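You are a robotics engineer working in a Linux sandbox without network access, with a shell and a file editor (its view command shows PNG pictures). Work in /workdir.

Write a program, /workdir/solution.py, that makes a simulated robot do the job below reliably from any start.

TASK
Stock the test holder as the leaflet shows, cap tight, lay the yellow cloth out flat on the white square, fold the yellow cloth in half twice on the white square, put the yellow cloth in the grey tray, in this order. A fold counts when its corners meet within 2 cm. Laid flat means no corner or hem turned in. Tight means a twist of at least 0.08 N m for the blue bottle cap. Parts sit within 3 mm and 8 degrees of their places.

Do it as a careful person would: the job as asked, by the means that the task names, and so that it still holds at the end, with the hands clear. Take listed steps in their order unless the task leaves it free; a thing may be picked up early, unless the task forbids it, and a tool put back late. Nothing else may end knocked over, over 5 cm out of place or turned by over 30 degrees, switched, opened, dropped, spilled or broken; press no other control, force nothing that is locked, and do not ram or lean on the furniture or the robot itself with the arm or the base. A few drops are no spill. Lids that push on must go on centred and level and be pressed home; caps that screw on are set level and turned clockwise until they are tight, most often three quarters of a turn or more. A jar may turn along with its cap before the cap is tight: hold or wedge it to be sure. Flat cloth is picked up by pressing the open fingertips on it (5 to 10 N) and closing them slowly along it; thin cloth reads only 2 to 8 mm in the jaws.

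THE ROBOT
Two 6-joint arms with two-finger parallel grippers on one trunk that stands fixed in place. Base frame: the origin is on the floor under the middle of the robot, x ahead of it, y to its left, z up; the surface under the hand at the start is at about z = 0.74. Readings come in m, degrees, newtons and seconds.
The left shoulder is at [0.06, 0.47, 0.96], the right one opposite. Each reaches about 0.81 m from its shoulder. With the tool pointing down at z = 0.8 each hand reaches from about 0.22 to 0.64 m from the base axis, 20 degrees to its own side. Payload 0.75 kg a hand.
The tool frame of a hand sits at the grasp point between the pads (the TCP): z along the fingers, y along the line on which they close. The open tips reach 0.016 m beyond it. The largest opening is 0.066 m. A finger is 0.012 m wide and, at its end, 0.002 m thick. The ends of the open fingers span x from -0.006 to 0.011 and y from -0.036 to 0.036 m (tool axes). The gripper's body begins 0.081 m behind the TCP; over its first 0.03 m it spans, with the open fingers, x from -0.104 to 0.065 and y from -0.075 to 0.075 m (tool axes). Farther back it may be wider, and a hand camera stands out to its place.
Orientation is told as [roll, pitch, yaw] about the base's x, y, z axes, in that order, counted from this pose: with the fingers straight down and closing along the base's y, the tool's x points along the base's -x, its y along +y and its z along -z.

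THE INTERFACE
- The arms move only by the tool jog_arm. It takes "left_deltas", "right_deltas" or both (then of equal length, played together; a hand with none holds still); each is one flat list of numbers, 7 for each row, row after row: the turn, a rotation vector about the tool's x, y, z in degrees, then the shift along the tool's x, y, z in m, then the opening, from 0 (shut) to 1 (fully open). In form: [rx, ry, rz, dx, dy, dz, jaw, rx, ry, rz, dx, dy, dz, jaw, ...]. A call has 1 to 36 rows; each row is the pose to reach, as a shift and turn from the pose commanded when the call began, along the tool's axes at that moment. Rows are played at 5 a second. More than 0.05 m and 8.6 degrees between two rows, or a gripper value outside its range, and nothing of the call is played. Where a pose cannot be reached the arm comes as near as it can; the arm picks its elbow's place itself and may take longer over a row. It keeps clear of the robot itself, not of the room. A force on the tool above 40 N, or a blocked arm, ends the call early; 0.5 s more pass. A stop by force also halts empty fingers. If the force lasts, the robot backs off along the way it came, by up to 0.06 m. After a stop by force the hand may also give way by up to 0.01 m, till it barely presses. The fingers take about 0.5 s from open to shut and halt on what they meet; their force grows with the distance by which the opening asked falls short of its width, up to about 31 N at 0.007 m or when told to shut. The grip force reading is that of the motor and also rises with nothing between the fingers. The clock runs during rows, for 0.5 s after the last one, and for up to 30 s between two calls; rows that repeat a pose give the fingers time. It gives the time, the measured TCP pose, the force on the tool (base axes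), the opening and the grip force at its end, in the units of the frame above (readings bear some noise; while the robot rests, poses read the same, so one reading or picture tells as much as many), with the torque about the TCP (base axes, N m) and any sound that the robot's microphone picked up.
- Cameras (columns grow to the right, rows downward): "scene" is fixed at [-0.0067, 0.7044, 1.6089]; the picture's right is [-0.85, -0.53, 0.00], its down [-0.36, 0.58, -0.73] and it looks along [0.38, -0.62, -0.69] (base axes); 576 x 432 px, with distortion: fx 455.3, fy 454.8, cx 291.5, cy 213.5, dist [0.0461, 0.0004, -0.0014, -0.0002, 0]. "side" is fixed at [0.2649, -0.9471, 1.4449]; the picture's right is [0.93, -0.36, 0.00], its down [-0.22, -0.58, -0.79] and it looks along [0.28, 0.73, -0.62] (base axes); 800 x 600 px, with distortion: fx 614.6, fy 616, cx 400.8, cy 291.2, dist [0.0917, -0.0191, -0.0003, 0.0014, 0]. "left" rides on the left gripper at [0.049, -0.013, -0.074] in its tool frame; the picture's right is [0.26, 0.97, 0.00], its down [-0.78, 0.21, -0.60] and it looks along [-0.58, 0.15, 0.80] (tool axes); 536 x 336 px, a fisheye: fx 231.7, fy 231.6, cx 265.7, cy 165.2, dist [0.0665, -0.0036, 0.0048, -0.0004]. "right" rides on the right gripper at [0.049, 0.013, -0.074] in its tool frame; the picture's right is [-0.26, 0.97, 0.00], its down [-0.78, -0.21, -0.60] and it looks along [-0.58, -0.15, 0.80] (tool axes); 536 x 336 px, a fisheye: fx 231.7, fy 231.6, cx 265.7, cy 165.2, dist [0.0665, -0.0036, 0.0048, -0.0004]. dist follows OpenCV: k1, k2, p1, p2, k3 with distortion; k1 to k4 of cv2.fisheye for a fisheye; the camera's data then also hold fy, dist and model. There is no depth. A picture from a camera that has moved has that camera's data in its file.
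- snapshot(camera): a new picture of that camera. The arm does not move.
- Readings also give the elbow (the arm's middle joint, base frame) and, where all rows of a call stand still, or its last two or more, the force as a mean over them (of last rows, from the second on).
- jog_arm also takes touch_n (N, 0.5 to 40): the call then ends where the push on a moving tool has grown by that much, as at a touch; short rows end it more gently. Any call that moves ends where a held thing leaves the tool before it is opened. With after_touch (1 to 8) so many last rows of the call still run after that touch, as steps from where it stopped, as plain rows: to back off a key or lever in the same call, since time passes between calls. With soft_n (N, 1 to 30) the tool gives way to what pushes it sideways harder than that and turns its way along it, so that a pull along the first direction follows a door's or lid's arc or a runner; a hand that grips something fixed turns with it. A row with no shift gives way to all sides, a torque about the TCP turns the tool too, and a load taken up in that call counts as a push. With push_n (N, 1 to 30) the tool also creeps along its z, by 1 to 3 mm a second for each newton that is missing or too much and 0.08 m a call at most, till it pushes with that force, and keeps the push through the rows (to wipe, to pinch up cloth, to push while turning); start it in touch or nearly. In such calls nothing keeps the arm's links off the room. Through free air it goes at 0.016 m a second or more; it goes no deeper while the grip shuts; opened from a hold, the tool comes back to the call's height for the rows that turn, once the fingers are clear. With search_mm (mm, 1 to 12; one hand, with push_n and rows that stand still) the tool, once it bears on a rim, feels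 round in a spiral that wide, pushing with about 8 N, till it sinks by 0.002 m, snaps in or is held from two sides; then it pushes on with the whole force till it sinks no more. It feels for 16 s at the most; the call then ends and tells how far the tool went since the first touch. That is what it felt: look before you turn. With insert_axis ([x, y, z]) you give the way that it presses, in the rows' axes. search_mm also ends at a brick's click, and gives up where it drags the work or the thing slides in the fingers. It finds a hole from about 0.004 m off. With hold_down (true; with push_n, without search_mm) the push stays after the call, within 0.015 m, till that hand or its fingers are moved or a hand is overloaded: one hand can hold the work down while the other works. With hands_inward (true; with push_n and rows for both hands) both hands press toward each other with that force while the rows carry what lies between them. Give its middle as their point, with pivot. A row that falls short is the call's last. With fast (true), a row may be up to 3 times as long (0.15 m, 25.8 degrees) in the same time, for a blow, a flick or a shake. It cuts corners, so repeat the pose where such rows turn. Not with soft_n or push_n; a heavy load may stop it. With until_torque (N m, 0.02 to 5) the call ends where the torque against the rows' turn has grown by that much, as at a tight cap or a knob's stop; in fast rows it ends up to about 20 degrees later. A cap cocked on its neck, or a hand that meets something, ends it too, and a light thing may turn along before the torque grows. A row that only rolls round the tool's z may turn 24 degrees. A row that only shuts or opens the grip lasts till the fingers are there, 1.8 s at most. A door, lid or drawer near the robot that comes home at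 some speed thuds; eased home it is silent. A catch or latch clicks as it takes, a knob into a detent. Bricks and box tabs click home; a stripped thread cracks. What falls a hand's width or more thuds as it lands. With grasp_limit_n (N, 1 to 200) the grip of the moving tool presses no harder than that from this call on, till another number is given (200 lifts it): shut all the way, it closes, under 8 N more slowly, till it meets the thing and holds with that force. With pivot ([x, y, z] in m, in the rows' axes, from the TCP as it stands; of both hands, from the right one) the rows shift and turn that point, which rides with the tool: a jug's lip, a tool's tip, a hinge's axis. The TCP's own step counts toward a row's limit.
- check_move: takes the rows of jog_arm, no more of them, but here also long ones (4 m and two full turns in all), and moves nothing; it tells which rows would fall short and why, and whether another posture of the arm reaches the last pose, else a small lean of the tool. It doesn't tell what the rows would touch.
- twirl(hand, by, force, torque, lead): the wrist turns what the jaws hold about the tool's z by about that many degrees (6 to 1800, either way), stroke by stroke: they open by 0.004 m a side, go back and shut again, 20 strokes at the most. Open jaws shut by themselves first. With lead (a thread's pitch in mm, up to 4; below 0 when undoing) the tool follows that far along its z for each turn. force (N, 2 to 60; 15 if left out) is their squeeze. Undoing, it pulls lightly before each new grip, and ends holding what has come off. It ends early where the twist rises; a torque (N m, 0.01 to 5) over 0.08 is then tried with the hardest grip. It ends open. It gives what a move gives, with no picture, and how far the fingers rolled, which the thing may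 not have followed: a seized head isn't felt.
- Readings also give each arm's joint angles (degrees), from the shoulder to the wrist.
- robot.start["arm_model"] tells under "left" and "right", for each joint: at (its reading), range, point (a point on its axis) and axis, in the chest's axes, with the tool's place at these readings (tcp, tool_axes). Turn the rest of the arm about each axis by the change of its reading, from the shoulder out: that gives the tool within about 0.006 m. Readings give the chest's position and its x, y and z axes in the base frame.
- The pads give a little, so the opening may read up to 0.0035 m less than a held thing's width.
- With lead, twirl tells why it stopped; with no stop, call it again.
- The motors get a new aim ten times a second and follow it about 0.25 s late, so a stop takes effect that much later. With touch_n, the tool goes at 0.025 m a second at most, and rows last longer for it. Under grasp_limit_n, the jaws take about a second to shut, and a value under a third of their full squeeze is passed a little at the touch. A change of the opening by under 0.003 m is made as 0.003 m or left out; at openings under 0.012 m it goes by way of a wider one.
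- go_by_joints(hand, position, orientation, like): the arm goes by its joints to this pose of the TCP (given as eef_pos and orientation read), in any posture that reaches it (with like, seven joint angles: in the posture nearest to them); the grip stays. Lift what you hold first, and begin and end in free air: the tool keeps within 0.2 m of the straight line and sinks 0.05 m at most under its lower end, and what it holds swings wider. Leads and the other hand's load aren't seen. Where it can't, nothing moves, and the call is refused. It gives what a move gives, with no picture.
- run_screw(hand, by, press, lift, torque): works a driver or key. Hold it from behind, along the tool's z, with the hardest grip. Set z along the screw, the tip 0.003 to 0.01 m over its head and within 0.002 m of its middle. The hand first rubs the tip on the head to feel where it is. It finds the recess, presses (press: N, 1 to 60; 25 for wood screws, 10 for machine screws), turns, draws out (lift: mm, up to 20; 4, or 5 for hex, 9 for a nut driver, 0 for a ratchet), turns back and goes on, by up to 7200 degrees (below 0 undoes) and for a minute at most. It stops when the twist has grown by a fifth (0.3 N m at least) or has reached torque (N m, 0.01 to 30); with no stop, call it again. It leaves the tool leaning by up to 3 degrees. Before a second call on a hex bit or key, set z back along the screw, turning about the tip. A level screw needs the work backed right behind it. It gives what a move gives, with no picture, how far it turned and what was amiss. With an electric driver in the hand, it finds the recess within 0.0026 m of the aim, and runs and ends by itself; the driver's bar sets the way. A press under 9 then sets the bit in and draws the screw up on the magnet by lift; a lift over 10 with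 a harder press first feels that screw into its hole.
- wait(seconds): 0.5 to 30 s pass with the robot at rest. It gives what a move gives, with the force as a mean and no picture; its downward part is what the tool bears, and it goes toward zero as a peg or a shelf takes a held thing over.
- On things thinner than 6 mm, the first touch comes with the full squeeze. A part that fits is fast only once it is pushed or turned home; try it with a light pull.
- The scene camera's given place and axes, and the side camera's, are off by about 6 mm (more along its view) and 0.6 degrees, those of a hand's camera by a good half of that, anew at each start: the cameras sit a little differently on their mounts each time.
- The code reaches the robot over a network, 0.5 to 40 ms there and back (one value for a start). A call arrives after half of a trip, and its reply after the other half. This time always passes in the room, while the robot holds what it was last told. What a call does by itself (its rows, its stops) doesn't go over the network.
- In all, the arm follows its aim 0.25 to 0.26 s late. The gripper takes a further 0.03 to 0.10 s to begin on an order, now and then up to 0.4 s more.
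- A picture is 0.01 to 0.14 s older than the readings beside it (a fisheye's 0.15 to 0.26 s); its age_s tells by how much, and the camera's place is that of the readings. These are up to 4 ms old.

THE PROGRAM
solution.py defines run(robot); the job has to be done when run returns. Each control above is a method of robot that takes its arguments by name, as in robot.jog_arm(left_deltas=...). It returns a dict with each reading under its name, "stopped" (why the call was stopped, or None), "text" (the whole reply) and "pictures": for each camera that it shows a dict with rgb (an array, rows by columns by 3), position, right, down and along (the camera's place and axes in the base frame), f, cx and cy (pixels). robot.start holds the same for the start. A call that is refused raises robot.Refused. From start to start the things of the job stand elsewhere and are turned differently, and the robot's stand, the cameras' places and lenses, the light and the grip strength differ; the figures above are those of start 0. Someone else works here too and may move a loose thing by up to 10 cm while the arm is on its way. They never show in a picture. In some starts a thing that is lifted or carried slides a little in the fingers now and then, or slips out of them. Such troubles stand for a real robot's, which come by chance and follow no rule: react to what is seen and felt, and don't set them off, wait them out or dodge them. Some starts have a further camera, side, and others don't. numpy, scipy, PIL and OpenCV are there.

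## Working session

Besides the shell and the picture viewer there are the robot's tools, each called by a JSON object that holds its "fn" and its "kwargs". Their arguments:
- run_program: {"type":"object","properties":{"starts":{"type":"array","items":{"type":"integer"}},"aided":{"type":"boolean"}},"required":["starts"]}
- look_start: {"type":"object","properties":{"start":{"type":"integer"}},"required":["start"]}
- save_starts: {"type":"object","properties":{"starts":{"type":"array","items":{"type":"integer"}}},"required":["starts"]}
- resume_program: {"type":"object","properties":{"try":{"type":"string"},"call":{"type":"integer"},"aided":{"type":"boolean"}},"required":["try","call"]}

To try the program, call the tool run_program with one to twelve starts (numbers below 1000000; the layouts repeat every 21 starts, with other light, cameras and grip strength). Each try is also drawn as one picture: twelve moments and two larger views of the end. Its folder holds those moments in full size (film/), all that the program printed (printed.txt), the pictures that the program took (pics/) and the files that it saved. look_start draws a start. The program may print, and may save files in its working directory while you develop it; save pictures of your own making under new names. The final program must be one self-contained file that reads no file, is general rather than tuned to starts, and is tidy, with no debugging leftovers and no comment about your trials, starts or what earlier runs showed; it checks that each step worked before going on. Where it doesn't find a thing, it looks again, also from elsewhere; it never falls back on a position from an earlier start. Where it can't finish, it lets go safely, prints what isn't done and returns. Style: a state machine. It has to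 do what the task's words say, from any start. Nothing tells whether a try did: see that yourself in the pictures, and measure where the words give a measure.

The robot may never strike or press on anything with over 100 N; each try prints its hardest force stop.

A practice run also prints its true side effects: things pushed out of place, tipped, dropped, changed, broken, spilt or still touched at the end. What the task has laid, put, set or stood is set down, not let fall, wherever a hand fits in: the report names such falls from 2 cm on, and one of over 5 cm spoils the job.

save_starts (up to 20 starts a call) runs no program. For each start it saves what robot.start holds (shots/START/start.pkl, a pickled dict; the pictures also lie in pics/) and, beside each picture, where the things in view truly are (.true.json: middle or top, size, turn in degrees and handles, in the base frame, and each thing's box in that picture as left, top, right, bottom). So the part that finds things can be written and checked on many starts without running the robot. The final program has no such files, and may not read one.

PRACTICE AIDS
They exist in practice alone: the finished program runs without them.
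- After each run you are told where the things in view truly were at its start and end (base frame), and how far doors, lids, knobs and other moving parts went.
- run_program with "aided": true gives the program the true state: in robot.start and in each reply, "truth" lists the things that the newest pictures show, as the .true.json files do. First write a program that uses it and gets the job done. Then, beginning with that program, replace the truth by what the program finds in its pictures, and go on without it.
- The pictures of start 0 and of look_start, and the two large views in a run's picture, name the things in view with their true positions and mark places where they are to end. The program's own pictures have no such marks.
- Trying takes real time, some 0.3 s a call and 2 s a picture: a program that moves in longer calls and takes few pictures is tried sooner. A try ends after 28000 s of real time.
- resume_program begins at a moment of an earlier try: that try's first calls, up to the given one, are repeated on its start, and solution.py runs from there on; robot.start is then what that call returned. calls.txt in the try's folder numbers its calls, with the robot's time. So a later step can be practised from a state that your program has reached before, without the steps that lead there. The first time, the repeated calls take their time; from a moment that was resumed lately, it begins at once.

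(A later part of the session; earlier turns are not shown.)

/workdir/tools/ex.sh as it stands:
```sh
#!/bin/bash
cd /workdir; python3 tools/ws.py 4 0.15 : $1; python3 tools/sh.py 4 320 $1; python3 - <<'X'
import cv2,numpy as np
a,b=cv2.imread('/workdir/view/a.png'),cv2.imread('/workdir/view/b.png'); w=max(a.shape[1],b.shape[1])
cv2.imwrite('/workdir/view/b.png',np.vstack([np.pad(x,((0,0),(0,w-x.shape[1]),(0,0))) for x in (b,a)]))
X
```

```bash
cd /workdir; cat src/e_scene.py src/f_room.py
```

```text
# ---------------------------------------------------------------- finding things on the bench

class Grid:
    """A patch of the bench, seen from above, in square cells."""

    def __init__(self, low, high, cell):
        self.low, self.cell = np.array(low[:2], float), cell
        self.xy = np.stack(np.meshgrid(*(np.arange(low[k], high[k], cell) for k in (0, 1))), -1)
        self.shape = self.xy.shape[:2]

    def read(self, values, X):
        return sample(values.astype(np.float32), (np.asarray(X)[..., :2] - self.low) / self.cell)

    def look(self, view, z):
        """Which cells, raised to a height, a view sees, and their colours."""
        X = at_height(self.xy, z).astype(np.float32)
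        uv = view.pixels(X)
        seen = view.sees(X, uv)
        return seen, view.colours(uv[seen])

    def vote(self, views, z, *colours):
        """For each colour, the share of the views that show it at each cell; near views count more."""
        total, weights = np.zeros((len(colours),) + self.shape, np.float32), np.zeros(self.shape, np.float32)
        for view in views:
            seen, rgb = self.look(view, z)
            weight = np.minimum(0.3 / norm(at_height(self.xy[seen], z) - view.t), 1.0) ** 3
            weights[seen] += weight
            for layer, colour in zip(total, colours):
                layer[seen] += weight * likeness(colour, rgb)
        return total / (weights + 0.15)

    def peaks(self, values, least, apart, most):
        tops = (values >= least) & (values == ndimage.maximum_filter(values, int(apart / self.cell) * 2 + 1))
        cells = np.argwhere(tops)[np.argsort(-values[tops])[:most]]
        return [tuple(cell) for cell in cells]

    def match(self, values, pattern, reach, yaws, most):
        """Places and yaws, best first, at which a pattern (a function of its own x and y) suits a map."""
        steps = np.arange(-int(reach / self.cell), int(reach / self.cell) + 1) * self.cell
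        around = at_height(np.stack(np.meshgrid(steps, steps), -1), 0.0)
        scores = []
        for yaw in yaws:
            own = around @ about("z", yaw)
            kernel = pattern(np.abs(own[..., 0]), np.abs(own[..., 1])).astype(np.float32)
            kernel /= np.where(kernel > 0, (kernel > 0).sum(), (kernel < 0).sum())
            scores.append(cv2.filter2D(values, -1, kernel, borderType=cv2.BORDER_CONSTANT))
        return [(self.xy[cell], yaws[np.argmax([score[cell] for score in scores])])
                for cell in self.peaks(np.max(scores, 0), 0.25, 0.02, most)]


BENCH_GRID = Grid([0.24, -0.78], [0.80, 0.52], 0.003)


def nearest_views(views, point, count=7):
    return sorted((view for view in views if view.sees(point)), key=lambda view: norm(view.t - point))[:count]


class Fixture:
    """A flat thing on the bench: its origin at the bench's height, and its axes."""

    def __init__(self, origin, axes):
        self.origin, self.axes = np.array(origin, float), axes

    def moved(self, p, R):
        return type(self)(p + R @ self.origin, R @ self.axes)

    def place(self, own):
        return self.origin + np.asarray(own) @ self.axes.T

    def own(self, X):
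        return (X - self.origin) @ self.axes

    def border(self, half_x, half_y, z):
        """Points along the sides of a rectangle round the origin, and the sides' directions."""
        corners = np.array([[-half_x, -half_y, z], [half_x, -half_y, z], [half_x, half_y, z], [-half_x, half_y, z]])
        sides, share = np.roll(corners, -1, 0) - corners, np.linspace(0.08, 0.92, 16)
        points = corners[:, None] + sides[:, None] * share[:, None]
        return self.place(points.reshape(-1, 3)), np.repeat(unit(sides), len(share), 0) @ self.axes.T

    def fit(self, views, freedoms, others=(), **options):
        p, R, met = fit_motion(views, lambda view, p, R: self.moved(p, R).lines(view, others), self.origin, freedoms, **options)
        return self.moved(p, R), met

    @classmethod
    def find(cls, views, whiteness, z, grid=BENCH_GRID):
        """The best fitting one in some views, or None."""
        freedoms = shifts(*np.diag([0.01, 0.01, 0.005])) + turns(UP * 5)
        found = [cls(at_height(xy, z), about("z", yaw + flip)).fit(nearest_views(views, at_height(xy, z)), freedoms,
                                                                    reaches=(0.01, 0.007, 0.004, 0.002, 0.001))
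                 for xy, yaw in grid.match(whiteness, cls.pattern, cls.REACH, cls.YAWS, 3) for flip in cls.FLIPS]
        best, met = max(found, key=lambda pair: pair[1], default=(None, 0.0))
        return best if met > 0.4 else None


class Square(Fixture):
    """The white square of tape."""

    HALF, TAPE = 0.15, 0.01
    REACH, YAWS, FLIPS = 0.24, range(-45, 45, 5), [0]

    @classmethod
    def pattern(cls, x, y):
        off = np.abs(np.maximum(x, y) - cls.HALF)
        return (off < 0.005) * 1.0 - ((off > 0.015) & (off < 0.025))

    def lines(self, view, others):
        points, tangents = self.border(self.HALF, self.HALF, 0.0)
        seen = view.sees(points)
        return [(points[seen], tangents[seen], self.TAPE)]


class Tray(Fixture):
    """The grey tray."""

    HALF, WALL, HEIGHT, FLOOR = 0.0875, 0.004, 0.022, 0.003
    REACH, YAWS, FLIPS = 0.15, range(-45, 45, 5), [0]

    @classmethod
    def pattern(cls, x, y):
        out = np.maximum(x, y) - cls.HALF
        return (out < 0) * 1.0 - ((out > 0.003) & (out < 0.015))

    def lines(self, view, others):
        points, tangents = self.border(self.HALF - self.WALL / 2, self.HALF - self.WALL / 2, self.HEIGHT)
        seen = view.sees(points)
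        return [(points[seen], tangents[seen], self.WALL)]

    def distance(self, X):
        x, y, z = np.moveaxis(self.own(X), -1, 0)
        off = np.abs(np.maximum(np.abs(x), np.abs(y)) - self.HALF + self.WALL / 2) - self.WALL / 2
        return np.maximum(off, z - self.HEIGHT)


class Holder(Fixture):
    """The test holder: a plate with a socket for each part (x, y, the rim's middle radius and height, in mm)."""

    HALF_X, HALF_Y, PLATE, WALL = 0.038, 0.08, 0.006, 0.003
    REACH, YAWS, FLIPS = 0.11, range(-90, 90, 6), [0, 180]
    SOCKETS = [(BOTTLE, 6.7, 52.0, 19.5, 28), (LOUPE, 12.4, 3.8, 16.5, 18), (BRUSH, -23.8, 4.2, 7.5, 34),
               (CELL, -16.0, -29.9, 9.5, 26), (CELL, 15.9, -46.2, 9.5, 26), (CELL, -16.1, -63.9, 9.5, 26)]
    TUBES = [Shape("socket", [(0, 0, None), (0, r + 1.5, None), (h, r + 1.5, None), (h, 0)]) for *_, r, h in SOCKETS]

    @classmethod
    def pattern(cls, x, y):
        out = np.maximum(x - cls.HALF_X, y - cls.HALF_Y)
        return (out < 0) * 1.0 - ((out > 0.004) & (out < 0.016))

    @property
    def tubes(self):
        return [Body(tube, self.place([x / 1000, y / 1000, 0.0])) for tube, (_, x, y, _, _) in zip(self.TUBES, self.SOCKETS)]

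    def seat(self, number):
        """The part of a socket as it sits there."""
        return Body(self.SOCKETS[number][0], self.tubes[number].at(self.PLATE))

    def lines(self, view, others):
        tubes, groups = self.tubes, []
        for tube in tubes:
            ring = circle(int(12 + 2000 * tube.shape.radius))
            points = tube.at(tube.shape.length) + ring * (tube.shape.radius - self.WALL / 2)
            seen = in_sight(view, points, [other for other in tubes if other is not tube] + list(others))
            groups.append((points[seen], np.cross(UP, ring[seen])))
        return [(np.vstack([g[0] for g in groups]), np.vstack([g[1] for g in groups]), self.WALL)]

    def distance(self, X):
        x, y, z = np.moveaxis(self.own(X), -1, 0)
        return np.maximum.reduce([np.abs(x) - self.HALF_X, np.abs(y) - self.HALF_Y, z - self.PLATE])


def resting(shape, xy, z, axis):
    """A part that stands or lies on a surface, with its middle over a point."""
    lift = shape.length / 2 if abs(axis[2]) > 0.5 else shape.radius
    return Body(shape, at_height(xy, z + lift) - np.asarray(axis) * shape.length / 2, axis)


def colour_fit(views, bodies, floor=None, hiders=()):
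    """For several poses of one shape: how well the pictures show its colours there and, given the height
    of the bench, bare bench round it."""
    points, normals, colours = bodies[0].shape.skin()
    frames, feet = np.array([frame_around(body.axis) for body in bodies]), np.array([body.foot for body in bodies])
    points, normals = points @ frames.swapaxes(1, 2) + feet[:, None], normals @ frames.swapaxes(1, 2)
    if floor is not None:
        ends = np.array([[body.at(0.0), body.at(body.shape.length)] for body in bodies])
        ring = circle(12)
        end = ends[np.arange(len(ends))[:, None], np.argmax(ring @ ends.swapaxes(1, 2), 2)]
        points = np.hstack([points, at_height(end + ring * (bodies[0].shape.radius + 0.007), floor)])
        normals = np.hstack([normals, np.broadcast_to(ring * 0.9 + UP * 0.1, (len(bodies), 12, 3))])
        colours = np.r_[colours, ["bench"] * 12]
    names = sorted(set(colours))
    agree, weights = np.zeros((2, len(names), len(bodies)))
    for view in views:
        uv = view.pixels(points)
        seen = in_sight(view, points.reshape(-1, 3), hiders).reshape(uv.shape[:2]) if hiders else view.sees(points, uv)
        weight = seen * ramp(np.sum(normals * unit(view.t - points), -1), 0.15, 0.8)
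        rgb = view.colours(uv)
        for k, name in enumerate(names):
            mine = colours == name
            agree[k] += np.sum(weight[:, mine] * likeness(name, rgb[:, mine]), 1)
            weights[k] += np.sum(weight[:, mine], 1)
    shares = (agree + 0.3) / (weights + 0.5)
    return np.exp(np.log(0.05 + 0.95 * shares).mean(0))


def settle(views, body, others=(), wide=0.004):
    """A resting part fitted to the pictures, and how well its edges agree."""
    freedoms = shifts(*np.diag([wide, wide, 0.0015 if len(views) > 2 else 0.0002])) + turns(UP * 6)
    return fit_body(views, body, body.middle, freedoms, others)


def best_pose(views, shape, xy, colour, bench):
    """The resting pose of a part that best explains a spot of one of its colours, and a score for it."""
    points, _, colours = shape.skin()
    marks = points[colours == colour, 2] - shape.length / 2
    nudges = 0.004 * np.array(list(itertools.product((-1, 0, 1), (-1, 0, 1), [0])))
    results = [(0.0, None)]
    for axes in ([UP], [-UP], circle(24)):
        poses = [resting(shape, at_height(xy, 0.0) - axis * mark + nudge, bench, axis) for axis in axes
                 for mark in np.linspace(marks.min(), marks.max(), 3) for nudge in (nudges[4:5] if len(axes) > 1 else nudges)]
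        scores = colour_fit(views, poses, bench)
        if scores.max() > 0.3:
            best = poses[np.argmax(scores)]
            if len(axes) > 1:
                poses = [resting(shape, best.middle + best.axis * slide + nudge * 0.6, bench, about("z", turn) @ best.axis)
                         for slide in np.linspace(-0.25, 0.25, 9) * shape.length for turn in (-6, 0, 6) for nudge in nudges[::2]]
                best = poses[np.argmax(colour_fit(views, poses, bench))]
            clearest = sorted(views, key=lambda view: -colour_fit([view], [best], bench)[0])[:4]
            body, met = settle(clearest, best)
            results.append((met * colour_fit(clearest, [body], bench)[0], body))
    return max(results, key=lambda pair: pair[0])


def find_parts(views, bench, taken, grid=BENCH_GRID):
    """All loose parts in some views, standing either way up or lying, outside the cells that other things take."""
    keys = {BOTTLE: ("blue", (0.033, 0.02)), CAP: ("blue", (0.012,)), LOUPE: ("black", (0.012,)),
            BRUSH: ("orange", (0.006,)), CELL: ("yellow", (0.045, 0.008))}
    found = []
    for shape, (colour, heights) in keys.items():
        for height in heights:
            share = grid.vote(views, bench + height, colour)[0]
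            size = shape.radius / grid.cell
            blob = cv2.GaussianBlur(share, None, 0.5 * size) - 1.4 * cv2.GaussianBlur(share, None, 3 * size)
            for cell in grid.peaks(blob * ~taken, 0.1, 0.015, 8):
                near = nearest_views(views, at_height(grid.xy[cell], bench + height), 6)
                if len(near) >= 2:
                    found.append(best_pose(near, shape, grid.xy[cell], colour, bench))
    parts = []
    for score, body in sorted(found, key=lambda pair: -pair[0]):
        if score > 0.35 and sum(part.shape is body.shape for part in parts) < (3 if body.shape is CELL else 1):
            if all(part.distance(body.middle) > 0.002 for part in parts):
                parts.append(body)
    return parts


def skyline(views, bench, grid=BENCH_GRID):
    """How high things may stand in each cell: no view sees bare bench through them."""
    heights, solid = np.zeros(grid.shape), np.ones(grid.shape, bool)
    for height in np.r_[0.004:0.06:0.008, 0.06:0.16:0.016]:
        X = at_height(grid.xy[solid], bench + height)
        through, seen = np.zeros((2, len(X)))
        for view in views:
            uv = view.pixels(X)
            sees = view.sees(X, uv)
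            seen += sees
            through += sees * likeness("bench", view.colours(uv))
        solid[solid] = (through < 0.9) & (seen >= 2)
        heights[solid] = height + 0.004
    return heights


# ---------------------------------------------------------------- the workplace

class Workplace:
    """What is known of the bench, and the means to look at it and to get about over it."""

    BENCH_GUESS = 0.74
    # Places to look from: x, y, z, heading, lean and roll of the hand.
    SURVEY = {
        "right": [(0.42, -0.50, 1.02, 0, 0, 0), (0.54, -0.44, 0.93, 5, 0, 50), (0.60, -0.42, 0.98, 5, 10, -40),
                  (0.42, -0.30, 0.95, -20, 25, 0), (0.56, -0.26, 0.94, 25, 0, -70), (0.40, -0.33, 0.96, 65, 25, -20),
                  (0.34, -0.22, 1.03, 40, 0, -20), (0.56, -0.18, 1.0, 30, 10, 10), (0.54, -0.10, 0.95, 35, 15, 120),
                  (0.45, -0.02, 0.94, 50, 15, -50)],
        "left": [(0.40, 0.38, 1.03, -15, 0, 0), (0.52, 0.30, 0.94, -20, 0, -60), (0.58, 0.22, 1.0, -25, 10, 30),
                 (0.40, 0.24, 0.95, 10, 25, 0), (0.36, 0.16, 1.03, -45, 0, 20), (0.42, 0.26, 0.95, -75, 25, 20),
                 (0.53, 0.10, 0.96, -35, 15, -120), (0.46, 0.03, 0.94, -48, 15, 45), (0.52, 0.08, 1.0, -40, 15, 0)],
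    }

    def __init__(self, robot):
        self.robot, self.estimate = robot, Estimate()
        self.arms = [Arm(robot, hand) for hand in HANDS]
        self.cameras = {arm: Camera(arm, robot.start["pictures"][arm.hand], self.estimate) for arm in self.arms}
        self.bench, self.calibrated = self.BENCH_GUESS, False
        self.holder = self.tray = self.square = None
        self.loose, self.seated = [], {}
        self.clutter, self.heap = np.zeros((2,) + BENCH_GRID.shape)

    def look(self, arm):
        arm.pause()
        return View(self.cameras[arm], self.robot.snapshot(camera=arm.hand)["pictures"][arm.hand])

    def bodies(self, without=None):
        known = self.loose + list(self.seated.values()) + (self.holder.tubes if self.holder else [])
        return [body for body in known if body is not without]

    def room_at(self, X, without=None, cloth=True):
        """How far points lie from everything but the bench top itself."""
        heights = BENCH_GRID.read(np.maximum(self.clutter, self.heap * cloth), X)
        room = np.where(heights > 0.002, X[..., 2] - self.bench - heights, 0.1)
        low, high = X.reshape(-1, 3).min(0) - 0.08, X.reshape(-1, 3).max(0) + 0.08
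        near = [body for body in self.bodies(without) if np.all((low < body.middle) & (body.middle < high))]
        for thing in near + [fixture for fixture in (self.holder, self.tray) if fixture]:
            room = np.minimum(room, thing.distance(X))
        return room

    def clearance(self, poses, opening, without=None, held=None, cloth=True):
        """The least room that a hand, with what it holds, has in each of some poses."""
        points, margins = hand_points(opening)
        if held:
            skin = held.shape.skin()[0] @ frame_around(held.axis).T + held.foot
            points, margins = np.vstack([points, skin]), np.r_[margins, np.full(len(skin), 0.004)]
        X = points @ np.array([R.T for _, R in poses]) + np.array([p for p, _ in poses])[:, None]
        over_bench = np.where(margins > 0, X[..., 2] - self.bench, 0.1)
        return (np.minimum(self.room_at(X, without, cloth), over_bench) - margins).min(1)

    def travel(self, arm, pose, held=None, opening=None, least_rise=0.0):
        """Take a hand to a pose, going over whatever is in the way."""
        here, goal = arm.pose, arm.joints_for(*pose, margin=0.0)
        if goal is None:
            raise Failed(f"the {arm.hand} hand cannot reach {np.round(pose[0], 3)}")
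        wide = max(arm.opening, opening or 0.0)
        for level in min(here[0][2], pose[0][2]) + np.arange(0.0, 0.3, 0.02):
            up = self.raised(arm, here, max(level - here[0][2], least_rise))
            down = self.raised(arm, pose, level - pose[0][2])[::-1]
            first, last = ([arm.q] + up)[-1], (down + [goal])[0]
            across = [first + (last - first) * s for s in np.linspace(0, 1, 4 + int(np.abs(last - first).max() / 0.08))]
            room = self.clearance([arm.chain.pose(q + arm.offsets) for q in across], wide, held=held)
            ends = np.minimum(np.arange(len(room)), np.arange(len(room))[::-1])
            if np.all(room > np.minimum(0.005 * (1 + ends), 0.02)):
                break
        else:
            raise Failed(f"the {arm.hand} hand finds no clear way")
        other = self.other(arm)
        if min(arm.gap_to(other, q, other.q) for q in up + across + down + [goal]) < 0.008:
            raise Blocked(f"the {other.hand} arm is in the way of the other")
        if arm.astray or not held:
            if up:
                play({arm: arm.commands_for(up)})
            up = []
            if not held and self.swing_is_safe(first, last, arm):
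                if opening is not None and abs(opening - arm.opening) > 0.002:
                    arm.grip(opening)
                arm.swing(last)
                first = last
            elif arm.astray:
                arm.swing(arm.q)
        count = arm.rows_needed([arm.chain.pose(last)], 0.035, arm.chain.pose(first))[0]
        count = max(count, int(np.abs(last - first).max() / 0.13))
        path = up + [first + (last - first) * s for s in np.arange(1, count + 1) / count] + down[1:] + [goal]
        if np.abs(np.array(path) - arm.q).max() > 0.02 or opening is not None and abs(opening - arm.opening) > 0.002:
            if not play({arm: arm.commands_for(path)}, opening):
                raise Failed(f"the {arm.hand} arm was stopped on its way: {arm.reply['stopped']}")

    def swing_is_safe(self, first, last, arm):
        return min(arm.chain.pose(q)[0][2] for q in (first, last)) > self.bench + 0.18

    @staticmethod
    def raised(arm, pose, rise):
        """Motor angles that lift a pose, drawing it in where the reach runs out."""
        path, (p, R) = [], pose
        for _ in range(int(np.ceil(rise / 0.02 - 0.1))):
            p = p + UP * 0.02
            for inward in np.arange(0.0, 0.03, 0.004):
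                q = arm.joints_for(p - toward(arm.heading_to(p)) * inward, R, margin=0.0)
                if q is not None:
                    p = p - toward(arm.heading_to(p)) * inward
                    path.append(q)
                    break
        return path

    def park(self, arm):
        side = np.sign(arm.chain.shoulder[1])
        pose = np.array([0.36, 0.52 * side, self.bench + 0.26]), tool_axes(10 * side)
        if norm(arm.pose[0] - pose[0]) > 0.1:
            self.travel(arm, pose, opening=arm.MAX_OPENING)

    def park_both(self):
        try:
            self.park(self.arms[0])
        except Blocked:
            self.park(self.arms[1])
        for arm in self.arms:
            self.park(arm)

    def other(self, arm):
        return self.arms[1 - self.arms.index(arm)]

    def look_round(self):
        views = []
        for arm in self.arms:
            self.park(self.other(arm))
            for x, y, z, *angles in self.SURVEY[arm.hand]:
                self.travel(arm, (np.array([x, y, z]), tool_axes(*angles)), opening=arm.MAX_OPENING)
                views.append(self.look(arm))
        return views

    def survey(self, views):
        """Calibrate the arms, the first time, and find everything on the bench."""
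        if not self.calibrated:
            agreeing = calibrate(self.estimate, views)
            if np.median(agreeing) < 15:
                raise Failed("the pictures have too little in common to calibrate the arms")
            for arm in self.arms:
                arm.offsets = self.estimate[arm.hand + " joints"]
            for view in views:
                del view.depth
            self.calibrated = True
        grid = BENCH_GRID
        whiteness = grid.vote(views, self.bench + 0.012, "white")[0]
        self.holder = self.holder or Holder.find(views, whiteness, self.bench)
        self.square = self.square or Square.find(views, grid.vote(views, self.bench, "white")[0], self.bench)
        self.tray = Tray.find(views, whiteness, self.bench)
        if not (self.holder and self.square and self.tray):
            raise Failed("the holder, the square or the tray is not to be seen")
        self.bench = (self.holder.origin[2] + self.square.origin[2]) / 2
        heights, floor = skyline(views, self.bench), at_height(grid.xy, self.bench)
        large = ndimage.binary_opening(heights > 0.01, np.ones((15, 15)))
        cloth = ndimage.binary_opening(grid.vote(views, self.bench + 0.01, "yellow")[0] > 0.6, np.ones((5, 5)))
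        in_holder = self.holder.distance(floor) < 0.004
        in_tray = np.abs(self.tray.own(floor)[..., :2]).max(-1) < Tray.HALF + 0.004
        modelled = ndimage.binary_dilation(in_holder | in_tray | cloth, iterations=6)
        large = ndimage.binary_dilation(large & ~modelled, iterations=2)
        self.loose = find_parts(views, self.bench, large | in_holder)
        self.clutter = ndimage.maximum_filter(heights * large * ~modelled, 3)
        self.heap = heights * ndimage.binary_dilation(cloth, iterations=1)
```

```bash
cd /workdir; cat runs/033*/out.txt | cut -c1-220; tools/ex.sh 033_start9; cat tools/ws.py tools/zoom.py
```

```text
start 9 bench 0.7386 [('cell', [0.582, -0.318, 0.763]), ('bottle', [0.561, -0.221, 0.775]), ('cell', [0.669, -0.165, 0.762]), ('cell', [0.541, -0.13, 0.762]), ('cap', [0.674, -0.451, 0.745]), ('loupe', [0.623, 0.003, 0.7
{'off': 0.015, 'a': 0.005, 'b': 0.03, 'd': 0.0021, 'tilt3': 4, 'push': 3, 'side': 4, 'travel': 1.0, 'end': -0.004, 'low': 0.008, 'drift': 0.006, 'open': 0.024, 'sweep': 0.035, 'sweep_h': 0.018}
      want [404.671 211.496] [402.886 211.602 741.593] tilt 3.11 3.25 lean 10.510882000310227
      tilt 14.21
      tip [406. 187. 742.] 0.002 [-0.5  0.9  5.7]
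   s0 0.037211282880541596 L 0.258
    180 12 (0.27, 0.772, [[422, 11, 764], [451, -34, 741], [449, -36, 741], [429, -14, 768]])
      tip [407.   1. 748.] 0.002 [-6.2  9.3  2.1]
    open 15 (0.27, 0.765, [[428, 2, 765], [451, -34, 741], [449, -36, 741], [438, -28, 759]])
      tip [406.  -5. 748.] 0.0241 [-5.9  9.5  2.1]
    swept 18 (0.27, 0.761, [[434, -16, 761], [451, -34, 741], [449, -36, 741], [444, -30, 754]])
      tip [404. -35. 759.] 0.0241 [-5.5  9.2  2.2]
31 311.6 area 0.28 True [0.39  0.031] 0 [135. 131. 129.] [135. 133. 129.] gaps [4. 7. 4. 7.] 
    true (0.27, 0.761, [[434, -16, 761], [451, -34, 741], [449, -36, 741], [444, -30, 754]])
"""montage of tagged snapshots: ws.py cols centre tag run..."""
import sys; sys.path.insert(0,'/workdir/tools')
from dev import *
ims=[];L=[]; cols=int(sys.argv[1]); half=float(sys.argv[2]); sl=sys.argv[3]
for run in sys.argv[4:]:
    s,log=pickle.load(open(f'/workdir/runs/{run}/log.pkl','rb')); mine=[]
    for k,(n,kw,r,tag) in enumerate(log):
        if n=='snapshot' and tag not in ('cloth','survey'):
            p=r['pictures'][kw['camera']]; im=cv2.imdecode(p['rgb'],1)[...,::-1]
            if kw['camera'] in HANDS: im=cv2.resize(im[:270,88:448],(320,240),interpolation=cv2.INTER_AREA)
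            else:
                t=[t for t in r.get('truth') or [] if t['name']=='yellow cloth']; c=np.array(t[0]['centre']) if t else np.array([.43,.05,.78])
                X=(c-p['position'])@np.stack([p['right'],p['down'],p['along']],1); u,v=Lens(p).pixels(X); h=half/X[2]*p['f']; z=160/h
                im=cv2.warpAffine(im,np.array([[z,0,160-z*u],[0,z,120-z*v]]),(320,240),flags=cv2.INTER_CUBIC)
            mine.append((np.ascontiguousarray(im),f'{run[9:]} {k+1} {tag}'))
    for im,l in eval(f'mine[{sl}]'): ims.append(im); L.append(l)
mont(ims,cols,'/workdir/view/b.png',labels=L)
"""zoom.py run half centre idx..."""
import sys; sys.path.insert(0,'/workdir/tools')
from dev import *
s,A,E,C,V=cal_views(sys.argv[1]); X=np.array(eval(sys.argv[3])); V=eval(f'V[{sys.argv[4]}]')
mont([crop(v,X,float(sys.argv[2]),400)[0] for v in V],4,'/workdir/view/b.png',labels=[f'{v.k} {v.name} {v.tag}' for v in V])
```

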